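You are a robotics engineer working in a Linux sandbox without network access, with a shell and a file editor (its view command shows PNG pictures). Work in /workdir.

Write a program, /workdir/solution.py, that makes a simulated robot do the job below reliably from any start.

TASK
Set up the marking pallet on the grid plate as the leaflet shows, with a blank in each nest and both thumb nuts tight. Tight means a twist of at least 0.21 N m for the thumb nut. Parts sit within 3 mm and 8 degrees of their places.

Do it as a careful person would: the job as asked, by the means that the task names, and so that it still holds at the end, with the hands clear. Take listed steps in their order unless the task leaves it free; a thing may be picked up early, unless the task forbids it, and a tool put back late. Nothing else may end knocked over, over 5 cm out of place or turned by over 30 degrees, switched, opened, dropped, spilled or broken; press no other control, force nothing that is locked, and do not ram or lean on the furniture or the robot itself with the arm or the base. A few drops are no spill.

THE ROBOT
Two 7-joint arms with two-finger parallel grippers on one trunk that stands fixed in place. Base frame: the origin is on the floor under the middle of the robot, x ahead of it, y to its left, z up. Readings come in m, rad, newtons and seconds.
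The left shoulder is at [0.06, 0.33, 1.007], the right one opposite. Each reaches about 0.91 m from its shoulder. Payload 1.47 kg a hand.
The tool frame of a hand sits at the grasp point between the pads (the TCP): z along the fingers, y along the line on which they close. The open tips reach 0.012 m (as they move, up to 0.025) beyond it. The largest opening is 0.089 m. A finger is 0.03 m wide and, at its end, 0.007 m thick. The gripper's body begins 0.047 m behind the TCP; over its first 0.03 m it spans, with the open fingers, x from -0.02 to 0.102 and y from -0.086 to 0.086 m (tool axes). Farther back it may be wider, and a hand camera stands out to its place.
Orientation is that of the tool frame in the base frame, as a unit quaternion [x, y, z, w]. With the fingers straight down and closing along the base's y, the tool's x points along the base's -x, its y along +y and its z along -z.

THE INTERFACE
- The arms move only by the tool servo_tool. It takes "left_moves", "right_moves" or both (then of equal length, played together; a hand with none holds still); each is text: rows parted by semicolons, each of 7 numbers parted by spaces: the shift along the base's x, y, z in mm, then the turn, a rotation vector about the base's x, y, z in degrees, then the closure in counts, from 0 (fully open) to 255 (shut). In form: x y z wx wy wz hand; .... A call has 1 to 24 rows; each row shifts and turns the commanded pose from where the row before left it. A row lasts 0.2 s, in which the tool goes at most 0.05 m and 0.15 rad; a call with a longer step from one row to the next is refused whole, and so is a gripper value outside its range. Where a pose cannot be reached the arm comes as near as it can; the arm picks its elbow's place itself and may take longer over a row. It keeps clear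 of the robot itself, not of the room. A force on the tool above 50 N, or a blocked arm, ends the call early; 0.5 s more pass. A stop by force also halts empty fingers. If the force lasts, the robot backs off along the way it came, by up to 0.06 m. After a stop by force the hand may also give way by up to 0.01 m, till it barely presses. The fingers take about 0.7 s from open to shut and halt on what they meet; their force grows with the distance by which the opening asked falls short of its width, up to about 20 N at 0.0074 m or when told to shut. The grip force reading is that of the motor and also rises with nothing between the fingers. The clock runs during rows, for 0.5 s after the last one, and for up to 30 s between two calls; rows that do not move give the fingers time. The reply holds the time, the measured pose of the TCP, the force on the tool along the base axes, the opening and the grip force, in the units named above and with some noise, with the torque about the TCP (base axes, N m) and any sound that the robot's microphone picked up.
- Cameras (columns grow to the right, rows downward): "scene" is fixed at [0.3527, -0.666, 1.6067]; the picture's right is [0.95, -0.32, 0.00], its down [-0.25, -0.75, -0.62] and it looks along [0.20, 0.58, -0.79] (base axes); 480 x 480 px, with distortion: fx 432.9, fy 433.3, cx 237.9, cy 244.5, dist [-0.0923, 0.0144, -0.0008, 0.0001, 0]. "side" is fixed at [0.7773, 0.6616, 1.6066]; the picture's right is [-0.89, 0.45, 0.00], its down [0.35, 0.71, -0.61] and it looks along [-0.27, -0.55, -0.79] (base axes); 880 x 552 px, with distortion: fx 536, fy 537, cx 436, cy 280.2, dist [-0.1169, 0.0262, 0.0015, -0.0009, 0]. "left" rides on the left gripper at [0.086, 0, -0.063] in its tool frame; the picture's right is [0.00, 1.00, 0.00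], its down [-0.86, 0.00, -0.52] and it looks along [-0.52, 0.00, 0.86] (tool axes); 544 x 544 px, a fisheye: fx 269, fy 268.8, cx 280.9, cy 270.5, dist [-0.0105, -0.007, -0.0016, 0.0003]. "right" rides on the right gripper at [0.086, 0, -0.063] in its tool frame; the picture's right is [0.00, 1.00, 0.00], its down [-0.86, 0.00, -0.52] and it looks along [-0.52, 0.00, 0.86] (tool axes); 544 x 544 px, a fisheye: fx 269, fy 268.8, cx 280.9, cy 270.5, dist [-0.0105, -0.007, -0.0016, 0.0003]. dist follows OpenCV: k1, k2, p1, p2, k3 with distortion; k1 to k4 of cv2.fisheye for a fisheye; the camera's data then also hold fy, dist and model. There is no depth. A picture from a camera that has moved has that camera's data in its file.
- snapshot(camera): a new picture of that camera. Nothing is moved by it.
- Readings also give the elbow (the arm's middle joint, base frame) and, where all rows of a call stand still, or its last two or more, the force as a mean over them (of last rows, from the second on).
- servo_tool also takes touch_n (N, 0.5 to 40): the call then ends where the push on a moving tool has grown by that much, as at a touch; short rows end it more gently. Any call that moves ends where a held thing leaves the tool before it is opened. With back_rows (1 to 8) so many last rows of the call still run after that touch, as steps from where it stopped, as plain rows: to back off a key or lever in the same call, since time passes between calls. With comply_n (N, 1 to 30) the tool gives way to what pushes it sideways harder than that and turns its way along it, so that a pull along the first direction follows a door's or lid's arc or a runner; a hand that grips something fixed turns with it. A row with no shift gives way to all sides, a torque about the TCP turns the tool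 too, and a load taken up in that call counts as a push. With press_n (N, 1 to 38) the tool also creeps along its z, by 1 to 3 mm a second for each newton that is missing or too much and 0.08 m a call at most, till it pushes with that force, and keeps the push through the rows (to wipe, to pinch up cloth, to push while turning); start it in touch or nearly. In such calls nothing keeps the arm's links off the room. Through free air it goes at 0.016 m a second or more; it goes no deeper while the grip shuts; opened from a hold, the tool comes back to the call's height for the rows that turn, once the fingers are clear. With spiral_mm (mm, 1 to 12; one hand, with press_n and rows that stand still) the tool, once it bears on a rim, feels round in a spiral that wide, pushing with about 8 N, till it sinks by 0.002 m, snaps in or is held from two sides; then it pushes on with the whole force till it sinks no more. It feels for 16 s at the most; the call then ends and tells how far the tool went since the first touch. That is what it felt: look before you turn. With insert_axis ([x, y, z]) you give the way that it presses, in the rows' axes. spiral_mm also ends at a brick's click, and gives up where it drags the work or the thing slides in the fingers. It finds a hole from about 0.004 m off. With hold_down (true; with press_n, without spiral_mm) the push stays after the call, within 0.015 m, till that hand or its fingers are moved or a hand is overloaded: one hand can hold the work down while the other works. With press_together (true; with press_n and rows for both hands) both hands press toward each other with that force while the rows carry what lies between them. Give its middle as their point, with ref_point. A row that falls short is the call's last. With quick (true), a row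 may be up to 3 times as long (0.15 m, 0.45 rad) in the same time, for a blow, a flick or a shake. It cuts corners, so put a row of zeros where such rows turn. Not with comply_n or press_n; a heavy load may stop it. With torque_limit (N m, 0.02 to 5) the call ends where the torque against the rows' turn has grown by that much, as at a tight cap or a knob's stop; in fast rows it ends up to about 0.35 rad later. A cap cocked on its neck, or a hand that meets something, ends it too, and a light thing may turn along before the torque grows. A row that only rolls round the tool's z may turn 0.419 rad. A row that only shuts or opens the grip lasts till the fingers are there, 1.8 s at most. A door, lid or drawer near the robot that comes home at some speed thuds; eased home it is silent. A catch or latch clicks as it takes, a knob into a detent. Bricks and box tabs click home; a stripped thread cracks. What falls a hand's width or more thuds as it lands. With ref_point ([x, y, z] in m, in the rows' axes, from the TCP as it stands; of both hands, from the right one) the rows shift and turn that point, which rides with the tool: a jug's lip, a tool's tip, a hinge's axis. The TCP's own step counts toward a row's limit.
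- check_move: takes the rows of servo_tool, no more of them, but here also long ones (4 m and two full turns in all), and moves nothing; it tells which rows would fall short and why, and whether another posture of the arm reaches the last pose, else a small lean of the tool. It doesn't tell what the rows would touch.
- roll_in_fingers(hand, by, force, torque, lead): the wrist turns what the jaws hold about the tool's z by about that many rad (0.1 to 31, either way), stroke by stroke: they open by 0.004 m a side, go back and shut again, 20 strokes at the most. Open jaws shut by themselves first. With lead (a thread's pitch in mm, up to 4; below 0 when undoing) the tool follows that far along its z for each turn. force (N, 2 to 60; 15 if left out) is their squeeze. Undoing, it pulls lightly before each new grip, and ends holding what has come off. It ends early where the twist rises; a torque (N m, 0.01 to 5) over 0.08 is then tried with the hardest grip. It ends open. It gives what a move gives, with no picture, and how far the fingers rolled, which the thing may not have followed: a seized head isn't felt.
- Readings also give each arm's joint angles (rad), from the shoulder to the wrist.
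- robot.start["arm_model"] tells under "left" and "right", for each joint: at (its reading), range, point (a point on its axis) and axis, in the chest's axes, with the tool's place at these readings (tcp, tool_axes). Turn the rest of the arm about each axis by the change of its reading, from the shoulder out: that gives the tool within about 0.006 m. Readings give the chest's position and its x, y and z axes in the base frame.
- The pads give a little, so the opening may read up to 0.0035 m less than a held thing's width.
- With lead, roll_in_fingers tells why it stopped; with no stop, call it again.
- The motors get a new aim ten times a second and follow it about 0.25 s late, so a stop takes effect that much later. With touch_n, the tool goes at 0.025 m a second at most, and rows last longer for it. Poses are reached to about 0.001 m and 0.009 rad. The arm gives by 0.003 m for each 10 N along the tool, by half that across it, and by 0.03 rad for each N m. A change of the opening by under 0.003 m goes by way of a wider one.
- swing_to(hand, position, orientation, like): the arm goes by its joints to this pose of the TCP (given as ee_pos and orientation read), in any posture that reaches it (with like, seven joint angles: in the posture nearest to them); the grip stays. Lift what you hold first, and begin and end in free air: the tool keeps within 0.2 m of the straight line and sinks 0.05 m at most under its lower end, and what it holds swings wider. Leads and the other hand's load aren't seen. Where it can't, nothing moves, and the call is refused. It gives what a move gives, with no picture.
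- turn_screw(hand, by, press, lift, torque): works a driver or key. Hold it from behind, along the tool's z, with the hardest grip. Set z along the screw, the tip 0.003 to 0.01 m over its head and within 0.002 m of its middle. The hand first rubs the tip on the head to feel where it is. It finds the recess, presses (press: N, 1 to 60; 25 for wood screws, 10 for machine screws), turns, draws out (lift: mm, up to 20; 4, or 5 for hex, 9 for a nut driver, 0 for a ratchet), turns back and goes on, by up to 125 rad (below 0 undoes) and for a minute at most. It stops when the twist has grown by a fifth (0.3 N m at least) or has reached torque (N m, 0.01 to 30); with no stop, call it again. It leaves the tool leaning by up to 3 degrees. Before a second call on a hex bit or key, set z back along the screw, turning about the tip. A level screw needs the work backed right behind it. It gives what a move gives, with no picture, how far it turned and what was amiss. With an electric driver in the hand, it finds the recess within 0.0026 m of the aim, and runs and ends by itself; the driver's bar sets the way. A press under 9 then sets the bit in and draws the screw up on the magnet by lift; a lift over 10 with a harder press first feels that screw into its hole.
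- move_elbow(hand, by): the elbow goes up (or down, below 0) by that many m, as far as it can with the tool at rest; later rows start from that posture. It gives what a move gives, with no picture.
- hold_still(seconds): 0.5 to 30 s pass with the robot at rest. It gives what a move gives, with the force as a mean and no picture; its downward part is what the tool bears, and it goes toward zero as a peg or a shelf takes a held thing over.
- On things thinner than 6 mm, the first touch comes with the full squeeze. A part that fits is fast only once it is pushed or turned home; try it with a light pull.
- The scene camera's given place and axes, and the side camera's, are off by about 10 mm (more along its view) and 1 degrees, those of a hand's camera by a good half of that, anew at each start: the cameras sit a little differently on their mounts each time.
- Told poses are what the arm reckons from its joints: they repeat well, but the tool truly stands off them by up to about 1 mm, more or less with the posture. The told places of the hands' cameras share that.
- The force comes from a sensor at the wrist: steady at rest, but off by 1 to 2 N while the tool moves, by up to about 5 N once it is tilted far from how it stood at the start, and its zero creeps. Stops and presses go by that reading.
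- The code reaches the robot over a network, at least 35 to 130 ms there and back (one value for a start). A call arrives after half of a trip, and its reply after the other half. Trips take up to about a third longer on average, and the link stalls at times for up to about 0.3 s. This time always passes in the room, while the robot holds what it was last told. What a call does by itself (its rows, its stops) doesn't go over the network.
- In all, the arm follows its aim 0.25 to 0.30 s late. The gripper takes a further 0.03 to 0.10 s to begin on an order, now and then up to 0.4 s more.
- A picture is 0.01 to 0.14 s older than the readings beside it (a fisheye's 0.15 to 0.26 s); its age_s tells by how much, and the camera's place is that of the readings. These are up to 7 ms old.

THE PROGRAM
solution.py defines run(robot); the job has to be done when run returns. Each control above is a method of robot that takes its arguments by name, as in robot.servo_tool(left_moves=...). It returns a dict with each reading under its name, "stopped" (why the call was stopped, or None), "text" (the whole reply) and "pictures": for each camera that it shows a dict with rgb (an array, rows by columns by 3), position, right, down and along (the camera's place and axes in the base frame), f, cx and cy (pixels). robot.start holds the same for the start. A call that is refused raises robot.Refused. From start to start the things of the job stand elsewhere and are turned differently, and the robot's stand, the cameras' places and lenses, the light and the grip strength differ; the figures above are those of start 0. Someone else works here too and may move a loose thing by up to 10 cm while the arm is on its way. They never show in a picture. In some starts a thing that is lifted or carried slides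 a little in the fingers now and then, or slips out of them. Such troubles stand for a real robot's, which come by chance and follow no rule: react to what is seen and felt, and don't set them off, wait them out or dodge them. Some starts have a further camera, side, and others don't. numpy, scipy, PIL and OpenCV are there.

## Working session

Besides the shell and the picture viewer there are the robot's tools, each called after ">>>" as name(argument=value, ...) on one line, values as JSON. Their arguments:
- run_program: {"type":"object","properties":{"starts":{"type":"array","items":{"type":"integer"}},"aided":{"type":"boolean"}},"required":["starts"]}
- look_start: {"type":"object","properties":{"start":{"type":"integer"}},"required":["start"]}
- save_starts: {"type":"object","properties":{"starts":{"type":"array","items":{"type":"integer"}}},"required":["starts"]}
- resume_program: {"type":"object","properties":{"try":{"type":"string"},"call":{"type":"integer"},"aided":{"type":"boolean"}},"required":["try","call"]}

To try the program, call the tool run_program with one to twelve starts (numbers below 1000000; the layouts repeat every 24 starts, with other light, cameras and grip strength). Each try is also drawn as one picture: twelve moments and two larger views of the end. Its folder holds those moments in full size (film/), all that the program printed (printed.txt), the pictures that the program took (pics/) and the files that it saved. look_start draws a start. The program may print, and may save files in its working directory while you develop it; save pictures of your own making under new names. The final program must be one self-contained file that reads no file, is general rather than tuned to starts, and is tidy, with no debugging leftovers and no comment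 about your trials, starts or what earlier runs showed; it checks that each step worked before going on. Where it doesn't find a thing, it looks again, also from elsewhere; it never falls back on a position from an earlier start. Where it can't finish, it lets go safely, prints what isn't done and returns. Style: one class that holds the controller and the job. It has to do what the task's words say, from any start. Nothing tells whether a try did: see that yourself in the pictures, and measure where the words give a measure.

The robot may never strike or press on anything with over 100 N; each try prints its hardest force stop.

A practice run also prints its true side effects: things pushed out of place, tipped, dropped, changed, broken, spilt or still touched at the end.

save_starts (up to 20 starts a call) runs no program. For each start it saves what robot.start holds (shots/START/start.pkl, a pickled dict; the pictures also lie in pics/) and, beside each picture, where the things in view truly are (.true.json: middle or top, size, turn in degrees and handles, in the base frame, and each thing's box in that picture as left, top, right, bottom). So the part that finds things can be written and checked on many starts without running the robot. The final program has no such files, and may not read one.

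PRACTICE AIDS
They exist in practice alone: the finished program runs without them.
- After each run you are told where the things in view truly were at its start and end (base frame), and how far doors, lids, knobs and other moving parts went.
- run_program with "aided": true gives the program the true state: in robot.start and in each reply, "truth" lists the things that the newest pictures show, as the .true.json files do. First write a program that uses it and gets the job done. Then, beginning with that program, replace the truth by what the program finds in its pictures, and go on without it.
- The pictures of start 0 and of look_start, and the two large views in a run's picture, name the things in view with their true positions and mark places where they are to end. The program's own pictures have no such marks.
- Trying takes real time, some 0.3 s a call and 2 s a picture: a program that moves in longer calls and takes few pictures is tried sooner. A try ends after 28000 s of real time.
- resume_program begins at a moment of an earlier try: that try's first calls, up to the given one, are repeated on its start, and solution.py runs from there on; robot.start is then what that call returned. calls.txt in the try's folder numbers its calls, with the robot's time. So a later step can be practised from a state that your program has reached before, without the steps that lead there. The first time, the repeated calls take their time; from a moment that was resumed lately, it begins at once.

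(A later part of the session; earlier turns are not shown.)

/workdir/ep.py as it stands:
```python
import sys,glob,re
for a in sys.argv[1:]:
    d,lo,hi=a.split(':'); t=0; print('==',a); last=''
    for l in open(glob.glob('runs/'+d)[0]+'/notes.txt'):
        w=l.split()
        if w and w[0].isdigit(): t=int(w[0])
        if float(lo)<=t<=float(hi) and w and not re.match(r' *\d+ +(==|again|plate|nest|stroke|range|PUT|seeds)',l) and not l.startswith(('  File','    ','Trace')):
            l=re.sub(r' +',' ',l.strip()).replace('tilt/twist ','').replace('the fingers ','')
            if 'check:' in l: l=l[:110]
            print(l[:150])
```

```bash
cd /workdir; python ep.py 022_start20:300:750 | grep -vE "held|touch|press|TRUTH" | head -60; python ep.py 022_start20:850:897 022_start20:1300:1467 022_start6:725:775 022_start14:1010:1100 022_start22:670:760| grep -vE " (see|shut)" | head -60
```

```text
== 022_start20:300:750
305 candidate [ 690.5 -348.5 745. ] up 0.0 False 0.63 0.65
305 PICK pin right [62. 60.3] cost 12.3 gap 0.016 stage at [ 682.3 -361.1 745. ]
310 see pin [-1.8 0.3] -1.4 merit 0.38
314 shut 10.1 miss [ 0.5 0.6 -0.1] grip 28.1
316 DROP pin 13 15
pin: it slipped out of the fingers.
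344 candidate [ 639.4 -309.7 745. ] up 0.0 False 0.65 0.69
344 PICK pin right [ 62. -87.1] cost 12.2 gap 0.016 stage at [ 637.6 -294.8 745. ]
349 see pin [-0.4 -0.2] 1.7 merit 0.43
354 shut 10.1 miss [ 0.2 -0.3 0.2] grip 27.9
365 down [ 637.5 -286.5 740. ] 1.0 0.0 [ 0.5 -0.1 1.3]
368 PICK pin right [ 0. -4.3] cost 1.5 gap 0.016 at [ 637.5 -286.5 740. ]
371 see pin [ 1.9 -1.5] 0.0 merit 0.52
376 shut 10.1 miss [-0.2 0.1 -0.1] grip 27.7
pin: it slipped out of the fingers.
402 candidate [ 549.1 -248.5 750.3] up 0.0 False 0.33 0.33
404 candidate [ 529.1 -234.7 754.1] up 0.0 False 0.23 0.23
445 candidate [ 522.3 -224.8 755.9] up 0.0 False 0.15 0.15
445 PICK pin right [62. 82.8] cost 14.3 gap 0.016 stage at [ 548.9 -263.5 750.3]
458 see pin [ 1.7 -0.3] 0.5 merit 0.41
pin: met something on the way down.
462 PICK pin right [ 55. -101.9] cost 14.3 gap 0.016 stage at [ 550.6 -263.8 750.3]
471 see pin [-0.1 1. ] 1.8 merit 0.33
pin: met something on the way down.
475 PICK pin right [-28. 80.8] cost 14.7 gap 0.016 stage at [ 550.5 -262.9 750.3]
483 see pin [ 0.4 -3.3] -2.3 merit 0.22
pin: met something on the way down.
487 PICK pin right [-28. -97.1] cost 14.8 gap 0.016 stage at [ 550.7 -264.5 750.3]
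495 see pin [-0.3 -6.8] -0.3 merit 0.37
495 PICK pin right [-28. -96.6] cost 14.8 gap 0.016 stage at [ 550.3 -271.3 750.3]
498 see pin [-0.2 -5.3] -0.8 merit 0.4
pin: met something on the way down.
502 PICK pin left [ 55. -41.1] cost 15.4 gap 0.016 stage at [ 550.2 -276.6 750.3]
514 see pin [0.1 1.5] 0.4 merit 0.38
pin: met something on the way down.
519 PICK pin left [-28. 139.6] cost 15.6 gap 0.016 stage at [ 550.3 -275.1 750.3]
527 see pin [ 0.4 -2.7] -0.1 merit 0.28
pin: met something on the way down.
532 PICK pin right [ 0. -7.9] cost 45.5 gap 0.016 stage at [ 550.6 -277.8 750.3]
546 see pin [-0.6 -0.1] 0.2 merit 0.09
pin: it is not where it was.
576 candidate [ 496.9 -227.3 752.7] up 0.0 False 0.28 0.28
578 candidate [ 484.4 -244.3 753.6] up 0.0 False 0.27 0.26
592 candidate [ 552.9 -247.2 754.8] up 0.0 False 0.43 0.36
594 candidate [ 498.2 -227.1 754.1] up 0.27 True 0.25 0.25
620 PICK pin right [-3. -9.5] cost 45.2 gap 0.016 stage at [ 552.9 -232.2 754.8]
637 see pin [ 0.8 -1.2] -0.2 merit 0.13
641 shut 0.0 miss [ 0.8 -0.2 0.1] grip 22.8
pin: did not close on it.
674 candidate [ 497.3 -227. 754.1] up 0.0 False 0.3 0.3
677 candidate [ 485.1 -243.6 752.8] up 0.0 False 0.24 0.25
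692 candidate [ 551.9 -248. 752.4] up 0.0 False 0.44 0.43
695 candidate [ 503.4 -227. 754.6] up 0.23 True 0.25 0.25
728 candidate [ 552. -238. 745.] up 0.0 False 0.2 0.29
730 candidate [ 501.9 -226.8 754.6] up 0.0 False 0.17 0.19
730 PICK pin right [-0. -9.9] cost 45.5 gap 0.016 stage at [ 551.8 -263. 752.4]
744 see pin [-0.2 -0.3] 0.1 merit 0.15
pin: met something on the way down.
FAILED pin too many attempts failed
== 022_start20:850:897
860 DROP target 7 11
target: it slipped out of the fingers.
864 TRUTH [[0.576, 0.205, 0.75]] trail [[667.0, 125.0], [427.0, 75.0]]
897 candidate [575.5 205.4 750. ] up 0.0 False 0.64 0.68
FAILED target no arm can grip it
897 PICK target right [0. 5.1] cost 2.3 gap 0.016 at [ 729.6 -389.5 740. ]
== 022_start20:1300:1467
1306 DROP round blank 9 11
round blank: it slipped out of the fingers.
1310 TRUTH [[0.601, 0.124, 0.77]] trail [[626.0, 76.0], [477.0, 278.0]]
1338 candidate [603.1 122.6 777.9] up 0.0 False 0.38 0.31
1466 candidate [601.4 122.7 772.9] up 0.66 True 0.55 0.66
FAILED round blank no arm can grip it
1466 PICK oblong blank left [ 0. -1.2] cost 0.9 gap 0.016 at [505. 202.1 740. ]
== 022_start6:725:775
729 DROP round blank 8 9
round blank: it slipped out of the fingers.
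733 TRUTH [[0.558, 0.136, 0.778]] trail [[590.0, 102.0], [469.0, 229.0]]
774 candidate [557.8 136. 777.2] up 0.79 True 0.94 1.0
FAILED round blank no arm can grip it
774 PICK oblong blank left [ 0. -42.3] cost 0.9 gap 0.016 at [481.2 402.4 740. ]
== 022_start14:1010:1100
1010 DROP oblong blank 8 13
oblong blank: it slipped out of the fingers.
1015 TRUTH [[0.757, 0.188, 0.75]] trail [[648.0, 140.0], [772.0, 291.0]]
1055 candidate [759.5 186.7 768. ] up 0.0 False 0.45 0.36
== 022_start22:670:760
680 DROP round nest 10 12
round nest: it slipped out of the fingers.
686 TRUTH [[0.718, 0.208, 0.785]] trail [[732.0, 182.0], [612.0, 343.0]]
```

```bash
cd /workdir; wc -l src/*.py; ls runs | tail -30; free -m; nproc
```

```text
   128 src/a_head.py
   141 src/b_const.py
   172 src/c_vision.py
    20 src/class.py
    27 src/d_hand.py
    70 src/e_plate.py
   265 src/f_search.py
    91 src/g_room.py
   196 src/g_s_plan.py
   155 src/h_motion.py
   204 src/i_survey.py
   149 src/j_work.py
    91 src/k_nut.py
    56 src/l_job.py
    49 src/rec.py
  1814 total
019_start109
019_start111
019_start115
019_start118
019_start96
019_start97
019_start98
020_start120
020_start121
020_start122
020_start125
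020_start127
020_start130
020_start131
020_start133
020_start139
020_start142
021_start1
021_start11
021_start19
022_start12
022_start14
022_start16
022_start17
022_start20
022_start22
022_start3
022_start4
022_start6
022_start9
               total        used        free      shared  buff/cache   available
Mem:            3984         333        3250          13         642        3651
Swap:              0           0           0
2
```

```bash
cd /workdir; cat src/a_head.py src/b_const.py src/class.py src/h_motion.py
```

```text
"""Set up the marking pallet on the grid plate as its leaflet shows.

Lengths are in metres and angles in radians.  Poses are 4x4 matrices.  A part's frame has its
origin in the middle of its foot and z up.  The plate's frame has its origin in the middle of its
top, x to the right and y to the back as seen from the side with the yellow stripe.
"""
from itertools import product
from types import SimpleNamespace as Record

import cv2
import numpy as np
from scipy import ndimage
from scipy.optimize import least_squares
from scipy.spatial import ConvexHull
from scipy.spatial.transform import Rotation

MM = 0.001
DEG = np.pi / 180
UP = np.array([0.0, 0.0, 1.0])
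FIXED_POINT = 4096
HANDS = ("right", "left")
SIDE = {"right": -1, "left": 1}


def pose(position=(0, 0, 0), yaw=0.0, turn=None):
    """A pose from a position and either a yaw or a rotation vector."""
    result = np.eye(4)
    result[:3, :3] = Rotation.from_rotvec(UP * yaw if turn is None else turn).as_matrix()
    result[:3, 3] = position
    return result


def tool_pose(position, yaw, tilt):
    """The hand's pose with its camera toward yaw and its fingers leaning that way by tilt."""
    out = np.array([np.cos(yaw), np.sin(yaw), 0.0])
    x, z = out * np.cos(tilt) + UP * np.sin(tilt), out * np.sin(tilt) - UP * np.cos(tilt)
    result = pose(position)
    result[:3, :3] = np.column_stack([x, np.cross(z, x), z])
    return result


def apply(transform, points):
    return np.asarray(points) @ transform[:3, :3].T + transform[:3, 3]


def inverse(transform):
    return np.linalg.inv(transform)


def yaw_of(transform):
    return np.arctan2(transform[1, 0] - transform[0, 1], transform[0, 0] + transform[1, 1])


def between(first, second, share):
    """The pose at some share of the way from one pose to another."""
    result = pose(turn=share * Rotation.from_matrix(second[:3, :3] @ first[:3, :3].T).as_rotvec()) @ first
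    result[:3, 3] = first[:3, 3] + share * (second - first)[:3, 3]
    return result


def heading(tool):
    """The level direction in which a hand's camera stands out."""
    return np.arctan2(tool[..., 0, 1], -tool[..., 1, 1])


def wrap(angle, period=2 * np.pi):
    return (angle + period / 2) % period - period / 2


def norm(vectors):
    return np.linalg.norm(vectors, axis=-1)


def pack(image):
    """An image in fixed point, which halves its size."""
    return np.int16(image * FIXED_POINT)


def unpack(image):
    return image / np.float32(FIXED_POINT) if image.dtype == np.int16 else image


def ring(diameter, z, at=(0, 0), sides=32):
    """The corners of a level regular polygon, from millimetres."""
    angles = (np.arange(sides) + 0.5) * 2 * np.pi / sides
    return MM * np.column_stack([at[0] + diameter / 2 * np.cos(angles),
                                 at[1] + diameter / 2 * np.sin(angles), np.full(sides, z)])


def rectangle(length, width, z, at=(0, 0)):
    """The corners of a level rectangle, from millimetres."""
    return MM * np.array([(at[0] + i * length / 2, at[1] + j * width / 2, z)
                          for i, j in ((1, 1), (-1, 1), (-1, -1), (1, -1))])


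def solid(*outlines):
    """The convex body round some outlines: its corners and its faces' planes."""
    corners = np.array(list(dict.fromkeys(map(tuple, np.vstack(outlines)))))
    planes = ConvexHull(corners).equations
    _, distinct = np.unique(planes.round(5), axis=0, return_index=True)
    middle = (corners.min(0) + corners.max(0)) / 2
    return Record(corners=corners, planes=planes[distinct], middle=middle, radius=norm(corners - middle).max())


def cylinder(diameter, low, high, bevel=0.0, at=(0, 0), sides=32):
    narrow = diameter - 2 * bevel
    return solid(ring(narrow, low, at, sides), ring(diameter, low + bevel, at, sides),
                 ring(diameter, high - bevel, at, sides), ring(narrow, high, at, sides))


def box(length, width, low, high, at=(0, 0), bevel=0.0):
    narrow = length - 2 * bevel, width - 2 * bevel
    return solid(rectangle(*narrow, low, at), rectangle(length, width, low + bevel, at),
                 rectangle(length, width, high - bevel, at), rectangle(*narrow, high, at))


def skin(body, spacing):
    """A convex body's corners and points about so far apart on the lines between them."""
    corners = body.corners
    points = [corners]
    for share in np.linspace(0, 0.5, int(norm(np.ptp(corners, axis=0)) / spacing / 2) + 2)[1:]:
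        mixed = (corners[:, None] * share + corners * (1 - share)).reshape(-1, 3)
        points.append(mixed[(mixed @ body.planes[:, :3].T + body.planes[:, 3]).max(1) > -1e-6])
    points = np.vstack(points)
    _, distinct = np.unique(np.round(points / spacing), axis=0, return_index=True)
    return points[np.union1d(distinct, np.arange(len(corners)))]


def kind(solids, marks=(), period=0.0, colour=None, grips=(), two_sided=True, falls=(), leans=(), merit=0.35):
    """A sort of part.

    solids and marks give its look.  period is its symmetry about z, 0 if it is round.  colour
    bounds its brightness, red over green and green over blue, as logarithms against the bench.
    Each grip is a frame with x along the jaws' line, the width, and the half length (y) and the
    ends (z) of the face that they hold.  A two-sided part is the same upside down.  falls are the other ways
    it may lie on the flat and leans those on uneven ground, each a tilt about x after a spin about
    z in degrees.  merit is the likeness that a find must have.
    """
    def attitudes(angles):
        return [pose(turn=(tilt * DEG, 0, 0)) @ pose(yaw=spin * DEG) for tilt, spin in angles]

    corners = np.vstack([body.corners for body in solids])
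    height, radius = corners[:, 2].max(), norm(corners[:, :2]).max()
    return Record(solids=solids, marks=marks, period=period, colour=colour, grips=grips, two_sided=two_sided,
                  attitudes=attitudes([(0, 0), *falls]), leans=attitudes(leans), merit=merit, corners=corners,
                  skin=np.vstack([skin(body, max(4 * MM, radius / 14)) for body in solids]),
                  height=height, radius=radius, middle=UP * height / 2)


def side_grip(direction, width, half, low, high):
    return pose(yaw=direction * DEG), width, half, low, high


def end_grip(height, half):
    """The grip on the top and the foot of a part that lies on its side."""
    return pose(UP * height * MM / 2, turn=(0, np.pi / 2, 0)), height, half, -half, half


def round_part(solids, marks, colour, grips, merit=0.35):
    return kind(solids, marks, 0.0, colour, grips, True, [(90, 0)], product((22, 45, 68), [0]), merit)


def nest(pocket, colour):
    return kind([box(50, 104, 0, 14)], [ring(11, 14, (0, -40)), ring(11, 14, (0, 40)), pocket], np.pi, colour,
                [side_grip(0, 50, 52, 0, 14)], False, [], product((12, 25), (0, 90)), 0.45)


# The hand camera's nominal place in the tool frame; its columns are right, down and along.
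CAMERA_MOUNT = np.array([[0, -0.85608, -0.51683, 0.0862], [1, 0, 0, 0],
                         [0, -0.51683, 0.85608, -0.0632], [0, 0, 0, 1]])
BENCH = 0.74
PLATE_TOP = BENCH + 0.020
HOLES = [(25 * i, 40 * j) for i in range(-5, 6) for j in (-1, 0, 1) if j or abs(i) < 5]
STUDS = [(-125, 0), (125, 0)]

GREY = ((-1.1, 3), (-0.12, 0.12), (-0.15, 0.12))
DARK = ((-4, -0.5), (-0.1, 0.12), (-0.15, 0.12))
WHITE = ((0.1, 2), (-0.03, 0.07), (-0.04, 0.07))
BEIGE = ((-1, 1), (0.04, 0.16), (0.08, 0.3))
RED = ((-3, 1), (0.55, 3), (-0.25, 0.15))
ORANGE = ((-3, 1), (0.28, 1.0), (0.15, 1.0))
YELLOW = ((-3, 1), (0.08, 0.38), (0.42, 2))
GREEN = ((-3, 1), (-1.5, -0.18), (0.12, 1))
BLUE = ((-3, 1), (-2, -0.2), (-2, -0.22))
KINDS = {
    "plate": kind([box(290, 124, -16, 0)] + [cylinder(8, 0, 41, 1, at, 12) for at in STUDS],
                  [ring(10.4, 0, at, 16) for at in HOLES], np.pi),
    "leaflet": kind([solid(rectangle(0, 420, 0), rectangle(0, 420, 0, (150, 0)), rectangle(0, 420, 275, (150, 0)))]),
    "pin": round_part([cylinder(10, 0, 30, 1.5, sides=24)], [ring(7, 30)], GREY,
                      [side_grip(0, 10, 0, 1.5, 28.5), end_grip(30, 3)], 0.21),
    "spacer": round_part([cylinder(20, 0, 27.5)], [ring(9, 27.5)], BLUE, [side_grip(0, 20, 0, 0, 27), end_grip(27.5, 7)]),
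    "target": kind([cylinder(20, 13, 27, 0.7), cylinder(10, 0, 13, 1.0)], [ring(15, 27), ring(6, 27)], 0.0, ORANGE,
                   [side_grip(0, 20, 0, 14, 26), end_grip(27, 3)], False, [(90, 0), (68, 0), (180, 0)],
                   product((22, 45, 115, 145), [0])),
    "nut": round_part([cylinder(28, 0, 14, 1.0)], [ring(8, 14)], DARK, [side_grip(0, 27.5, 2, 1, 13), end_grip(14, 9)]),
    "round nest": nest(ring(37, 14), BEIGE),
    "oblong nest": nest(rectangle(29, 45, 14), WHITE),
    "hexagon nest": nest(ring(38.1, 14, sides=6), DARK),
    "round blank": round_part([cylinder(36, 0, 20, 0.7)], [], RED, [side_grip(0, 36, 0, 1, 19), end_grip(20, 12)]),
    "oblong blank": kind([box(28, 44, 0, 20, bevel=0.7)], [], np.pi, BLUE,
                         [side_grip(0, 28, 21, 1, 19), side_grip(90, 44, 13, 1, 19), end_grip(20, 13)],
                         True, [(90, 0), (90, 90)], product((22, 45, 68), (0, 45, 90, 135)), 0.45),
    "hexagon blank": kind([cylinder(36.95, 0, 20, 0.7, sides=6)], [], np.pi / 3, YELLOW,
                          [side_grip(0, 32, 9, 1, 19), side_grip(90, 37, 0, 1, 19), end_grip(20, 12)], True, [(90, 90)],
                          product((22, 45, 68), (0, 90)), 0.42),
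    "mask": kind([box(284, 44, 0, 6)] + [box(120, 3, 6, 18, (0, y)) for y in (-20.5, 20.5)],
                 [ring(9, 6, at) for at in STUDS] + [rectangle(20, 22, 6, (x, 0)) for x in (-75, 0, 75)], np.pi,
                 GREEN, [side_grip(90, 44, 60, 0, 18)], False, [], [(6, 90), (25, 0)], 0.28),
}

IMAGE_CIRCLE = 284
FAINT_EDGE = 0.025
EDGE_NOISE = 0.8
FEWEST_HOLES = 16
# The change in a pixel's tints that is plain to see, and what counts for it where it can't be told.
PLAIN_CHANGE, UNSURE = 0.12, 0.3
WIDE_REACH, NEAR_REACH = (8, 6, 4, 3, 2, 1.5), (4, 3, 2, 1.5)
# The part of the bench that the job takes up: x from, x to, y from, y to.
WORK_AREA = (0.2, 1.0, -0.62, 0.72)

# The arm: shoulder to wrist at full stretch (less a margin), and the wrist's place behind the TCP.
STRETCH = 0.645
WRIST_BACK, WRIST_ASIDE = 0.2468, 0.076
FULL_OPENING = 0.0889
FARTHEST_LOOK = 0.5

# Height maps have cells of 1 mm.  A margin is its width in cells, its height and the cost of entering it.
MAP_CORNER, MAP_SIZE = np.array([0.1, -0.8]), (1000, 1600)
MAP_SPOTS = np.mgrid[0:MAP_SIZE[0]:4, 0:MAP_SIZE[1]:4].reshape(2, -1).T * MM + MAP_CORNER + 1.5 * MM
MARGINS = ((1, 1.5 * MM, np.inf), (3, 2.5 * MM, 1.5), (6, 4.5 * MM, 0.5), (12, 8 * MM, 0.2))
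BENCH_COLOUR = ((-0.7, 0.35), (-0.07, 0.07), (-0.08, 0.08))
CLUTTER_LEVELS = (0.002, 0.012, 0.022, 0.034, 0.05, 0.07, 0.095, 0.12)

TILTS = (0, 10, -10, 20, -20, 28, -28, 35, -35, 42, 49, 55, 62)
SKEWS = (10, -10, 20, -20, 30, -30)
PICK_GAPS = (0.016, 0.010, 0.006)
RELEASE_GAPS = (0.007, 0.004)
# Weights on a pose's entries: two poses are alike if they differ by under 1.
NEARNESS = np.tile([2.5, 2.5, 2.5, 30], 3)

# The leaflet's steps in their order: the kind, its place on the plate in mm, and how deep it goes in.
STEPS = ([("pin", (x, y, -14), 14) for x in (-75, 0, 75) for y in (-40, 40)]
         + [("spacer", (x, 0, 0), 41) for x in (-125, 125)]
         + [("target", (-125, 40, -13), 13), ("target", (125, -40, -13), 13)]
         + [(shape + " nest", (x, 0, 0), 16) for shape, x in (("round", -75), ("oblong", 0), ("hexagon", 75))]
         + [(shape + " blank", (x, 0, 7), 7) for shape, x in (("round", -75), ("oblong", 0), ("hexagon", 75))]
         + [("mask", (0, 0, 27.5), 13.5)] + [("nut", (x, 0, 34.5), 7) for x in (-125, 125)])
SEARCH_ORDER = ("mask", "round nest", "oblong nest", "hexagon nest", "round blank", "oblong blank", "hexagon blank",
                "target", "spacer", "nut", "pin")
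# Where the hands look from at first: x, y, z and the tilt in degrees.
SURVEY_POSES = {hand: ((0.46, inner, 0.91, 8), (0.66, inner, 0.89, 38), (0.68, outer, 0.89, 38), (0.48, outer, 0.91, 8))
                for hand, inner, outer in (("right", -0.10, -0.36), ("left", 0.16, 0.44))}
SEARCH_SPOTS = np.mgrid[0.32:0.9:0.18, -0.45:0.6:0.2].reshape(2, -1).T
LINE_OF_SIGHT = np.array([-0.27, 0, 1])
PARKING = (0.42, 0.56, 0.98)
PLAIN_POSTURE = [0.85, -0.4, -0.8, 2.2, -0.3, 1.1, 0.2]
MOST_ROWS = 24
TRAVEL_ASIDE, TRAVEL_ABOVE = 20, 0.012
GRIP_TOLERANCE = 0.0058
PRESS = 10
# How far the arm gives to a push across the tool, per newton.
GIVE = 0.15 * MM
# Where a part tries for its seat in turn: along and across the fingers.
PECKS = 1.3 * MM * np.array([(0, 0, 0), (1, 0, 0), (-1, 0, 0), (0, 1, 0), (0, -1, 0), (2, 0, 0), (-2, 0, 0)])
SEAT_TOLERANCE = 0.002
THREAD_PITCH, NUT_RUN = 1.25 * MM, 7 * MM
NUT_TURNING, MOST_TURNING = 41, 100
SNUG, JUST_TIGHT, TIGHT = 0.08, 0.235, 0.28
MOST_ATTEMPTS = 14
class PalletJob:
    """Finds the parts with the hand cameras and builds the pallet with both arms.

    A step that goes wrong raises RuntimeError; the part is then looked for or gripped anew.
    """

    def __init__(self, robot):
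        self.robot = robot
        self.now = robot.start
        chest, axes = np.array(self.now["chest position"]), np.array(self.now["chest axes"])
        self.shoulder = {hand: chest + self.now["arm_model"][hand]["point"][0] @ axes for hand in HANDS}
        self.mount = {hand: CAMERA_MOUNT for hand in HANDS}
        self.closure = {hand: 0 for hand in HANDS}
        self.refused = {hand: [] for hand in HANDS}
        self.hand_shapes = {}
        self.busy = None
        self.load = None
        self.plate = self.leaflet = self.bench = None
        self.parts, self.first_places, self.first_views, self.new_views = [], [], [], []
        self.clutter = np.full(MAP_SIZE, BENCH, np.float32)

    # ------------------------------------------------------------------ moving

    def call(self, control, **arguments):
        """Use a control, keep its readings and notice when the load has left the fingers."""
        reply = getattr(self.robot, control)(**arguments)
        if "left_ee_pos" in reply:
            self.now = reply
            load = self.load
            if load and reply[load.hand + "_opening"] < load.width - GRIP_TOLERANCE:
                self.load = None
                self.lose(load.part, (self.tool(load.hand) @ load.held)[:3, 3], load.origin)
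                raise RuntimeError("it slipped out of the fingers")
        return reply

    def tool(self, hand):
        return pose(self.now[hand + "_ee_pos"], turn=Rotation.from_quat(self.now[hand + "_orientation"]).as_rotvec())

    def upward_force(self, hand):
        return self.now.get(hand + "_mean force", self.now[hand + "_wrist_force"])[2]

    def snapshot(self, hand):
        return self.make_view(hand, self.call("snapshot", camera=hand)["pictures"][hand])

    def rows(self, hand, path, step, turn, start=None):
        """The rows that lead the tool through some poses in steps no longer than these."""
        rows, last = [], self.tool(hand) if start is None else start
        for goal in path:
            shift = goal[:3, 3] - last[:3, 3]
            rotation = Rotation.from_matrix(goal[:3, :3] @ last[:3, :3].T).as_rotvec()
            count = int(np.ceil(max(norm(shift) / step, norm(rotation) / turn, 1)))
            rows += [np.r_[shift / MM, rotation / DEG] / count] * count
            last = goal
        return rows

    def send(self, control, hand, rows, **options):
        text = "; ".join(" ".join(f"{value:.3f}" for value in row) + f" {self.closure[hand]}" for row in rows)
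        return self.call(control, **{hand + "_moves": text}, **options)

    def follow(self, hand, path, step=0.045, turn=0.145, still=0, start=None, **options):
        """Lead the tool through some poses and rest for some rows; gives the reason if it was stopped."""
        rows = self.rows(hand, path, step, turn, start) + [np.zeros(6)] * still
        for first in range(0, len(rows), MOST_ROWS):
            stopped = self.send("servo_tool", hand, rows[first:first + MOST_ROWS], **options)["stopped"]
            if stopped:
                return stopped
        return None

    def set_opening(self, hand, opening):
        """Choose the opening that the next rows ask for."""
        self.closure[hand] = int(np.clip(round(255 * (1 - opening / FULL_OPENING)), 0, 255))

    def move_fingers(self, hand, opening):
        self.set_opening(hand, opening)
        self.follow(hand, [], still=2)
        return self.now[hand + "_opening"]

    def rise(self, hand, height):
        self.follow(hand, [pose(UP * height) @ self.tool(hand)], step=0.016, still=1)

    def route(self, hand, goal):
        """The lowest way round the shoulder on which the hand and its load pass over everything."""
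        opening = max(self.now[hand + "_opening"], FULL_OPENING * (1 - self.closure[hand] / 255))
        points = self.hand_shape(opening).points
        if self.load and self.load.hand == hand:
            bodies = KINDS[self.load.part.kind].solids
            points = np.vstack([points] + [apply(self.load.held, skin(body, 8 * MM)) for body in bodies])
        top = self.widened(np.maximum(self.height_map(self.things()), self.clutter), TRAVEL_ASIDE) + TRAVEL_ABOVE
        start = self.tool(hand)
        first, last = self.stance(hand, start), self.stance(hand, goal)
        change, routes = last - first, []
        for inward in (0, 0.05, 0.1, 0.16):
            length = norm(goal[:3, 3] - start[:3, 3]) + 2.5 * inward
            shares = np.linspace(0, 1, int(max(length / 0.034, np.hypot(change[1] + change[3], change[4]) / 0.135)) + 2)
            stances = first + shares[:, None] * change
            stances[:, 0] -= inward * np.sin(np.pi * shares)
            swept = np.array([apply(self.from_stance(hand, stance), points) for stance in stances])
            lifts = np.maximum((top[self.cells(swept)] - swept[..., 2]).max(1), 0)
            apart = np.abs(np.arange(len(lifts)) - np.arange(len(lifts))[:, None])
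            lifts = (lifts - 0.02 * np.maximum(apart - 1, 0)).max(1)
            stances[:, 2] += lifts
            for stance in stances:
                stance[0] -= 1.1 * max(0.0, self.stretch(hand, self.from_stance(hand, stance)) - STRETCH)
            routes.append((lifts.max() + 0.4 * inward, stances))
        stances = min(routes, key=lambda route: route[0])[1]
        return [self.from_stance(hand, stance) for stance in stances] + [goal]

    def reachable(self, hand, path, beyond):
        stops = path[::-1][::len(path) // (MOST_ROWS - 4) + 1][::-1] + list(beyond)
        verdict = self.send("check_move", hand, self.rows(hand, stops, 4.0, np.pi))["text"]
        if "fall short" in verdict: self.note("  check:", verdict)  # dev
        return "fall short" not in verdict

    def travel(self, hand, goal, beyond=()):
        """Take the hand to a pose from which it can go on to those beyond; the other hand waits aside."""
        if self.busy not in (None, hand):
            self.park(self.busy)
        self.busy = hand
        path = self.route(hand, goal)
        if not self.reachable(hand, path, beyond):
            self.unwind(hand)
            path = self.route(hand, goal)
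            if not self.reachable(hand, path, beyond):
                self.refused[hand].append(goal)
                raise RuntimeError("the arm can't get there")
        stopped = self.follow(hand, path, still=2)
        if stopped or norm(self.tool(hand)[:3, 3] - goal[:3, 3]) > 5 * MM:
            self.refused[hand].append(goal)
            raise RuntimeError(f"the arm fell short ({stopped})")

    def unwind(self, hand):
        """Bring the arm into its plain posture, high over the bench."""
        goal = self.from_stance(hand, (0.42, 0.0, 1.02, 0.0, 0.0))
        stance = self.stance(hand, self.tool(hand))
        stance[0], stance[2] = min(stance[0], 0.55), max(stance[2], 0.98)
        self.follow(hand, self.route(hand, self.from_stance(hand, stance)), still=1)
        self.call("swing_to", hand=hand, position=list(goal[:3, 3]), like=PLAIN_POSTURE,
                  orientation=list(Rotation.from_matrix(goal[:3, :3]).as_quat()))

    def park(self, hand):
        self.busy = None
        place = (PARKING[0], SIDE[hand] * PARKING[1], PARKING[2])
        self.travel(hand, tool_pose(place, self.outward(hand, place), 0.0))
        self.busy = None

    def vantage(self, hand, point, twist=0, tilt=0, height=0.1):
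        """A cost and a pose, near this twist and tilt in degrees, from which the hand's camera sees a point."""
        room, points, options = self.room(), self.hand_shape(FULL_OPENING).points, []
        for turn, lean, extra in product(range(-120, 121, 20), (0, 15, 30, 45), (0, 0.04, 0.08)):
            tool = tool_pose((0, 0, 0), self.outward(hand, point) + turn * DEG, lean * DEG)
            eye, sight = apply(tool, CAMERA_MOUNT[:3, 3]), tool[:3, :3] @ LINE_OF_SIGHT
            tool[:3, 3] = point - eye + sight * (height + extra + eye[2]) / sight[2]
            cost = 0.5 * self.effort(hand, tool) + ((turn - twist) / 35) ** 2 + ((lean - tilt) / 15) ** 2 + 20 * extra
            if np.isfinite(cost):
                options.append((cost + 3 * self.crowding(room, apply(tool, points) - 0.015 * UP), tool))
        return min(options, key=lambda option: option[0], default=(np.inf, None))

    def look_at(self, point, twist=0, tilt=0, height=0.1, hands=HANDS):
        """A list of at most one view of a point, taken by the hand that has it easier."""
        options = {hand: self.vantage(hand, np.array(point), twist, tilt, height) for hand in hands}
        hand = min(hands, key=lambda hand: options[hand][0] + 1.5 * (hand != self.busy))
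        if not np.isfinite(options[hand][0]):
            return []
        self.set_opening(hand, FULL_OPENING)
        return self.look_from(hand, options[hand][1])

    def look_from(self, hand, tool):
        """A list of at most one view from a pose of the tool, or from as near to it as the arm gets."""
        try:
            self.travel(hand, tool)
        except RuntimeError as trouble:
            if norm((self.tool(hand) - tool)[:3, 3]) > 0.08:
                print(f"A view was left out: {trouble}.")
                return []
        return [self.snapshot(hand)]
```

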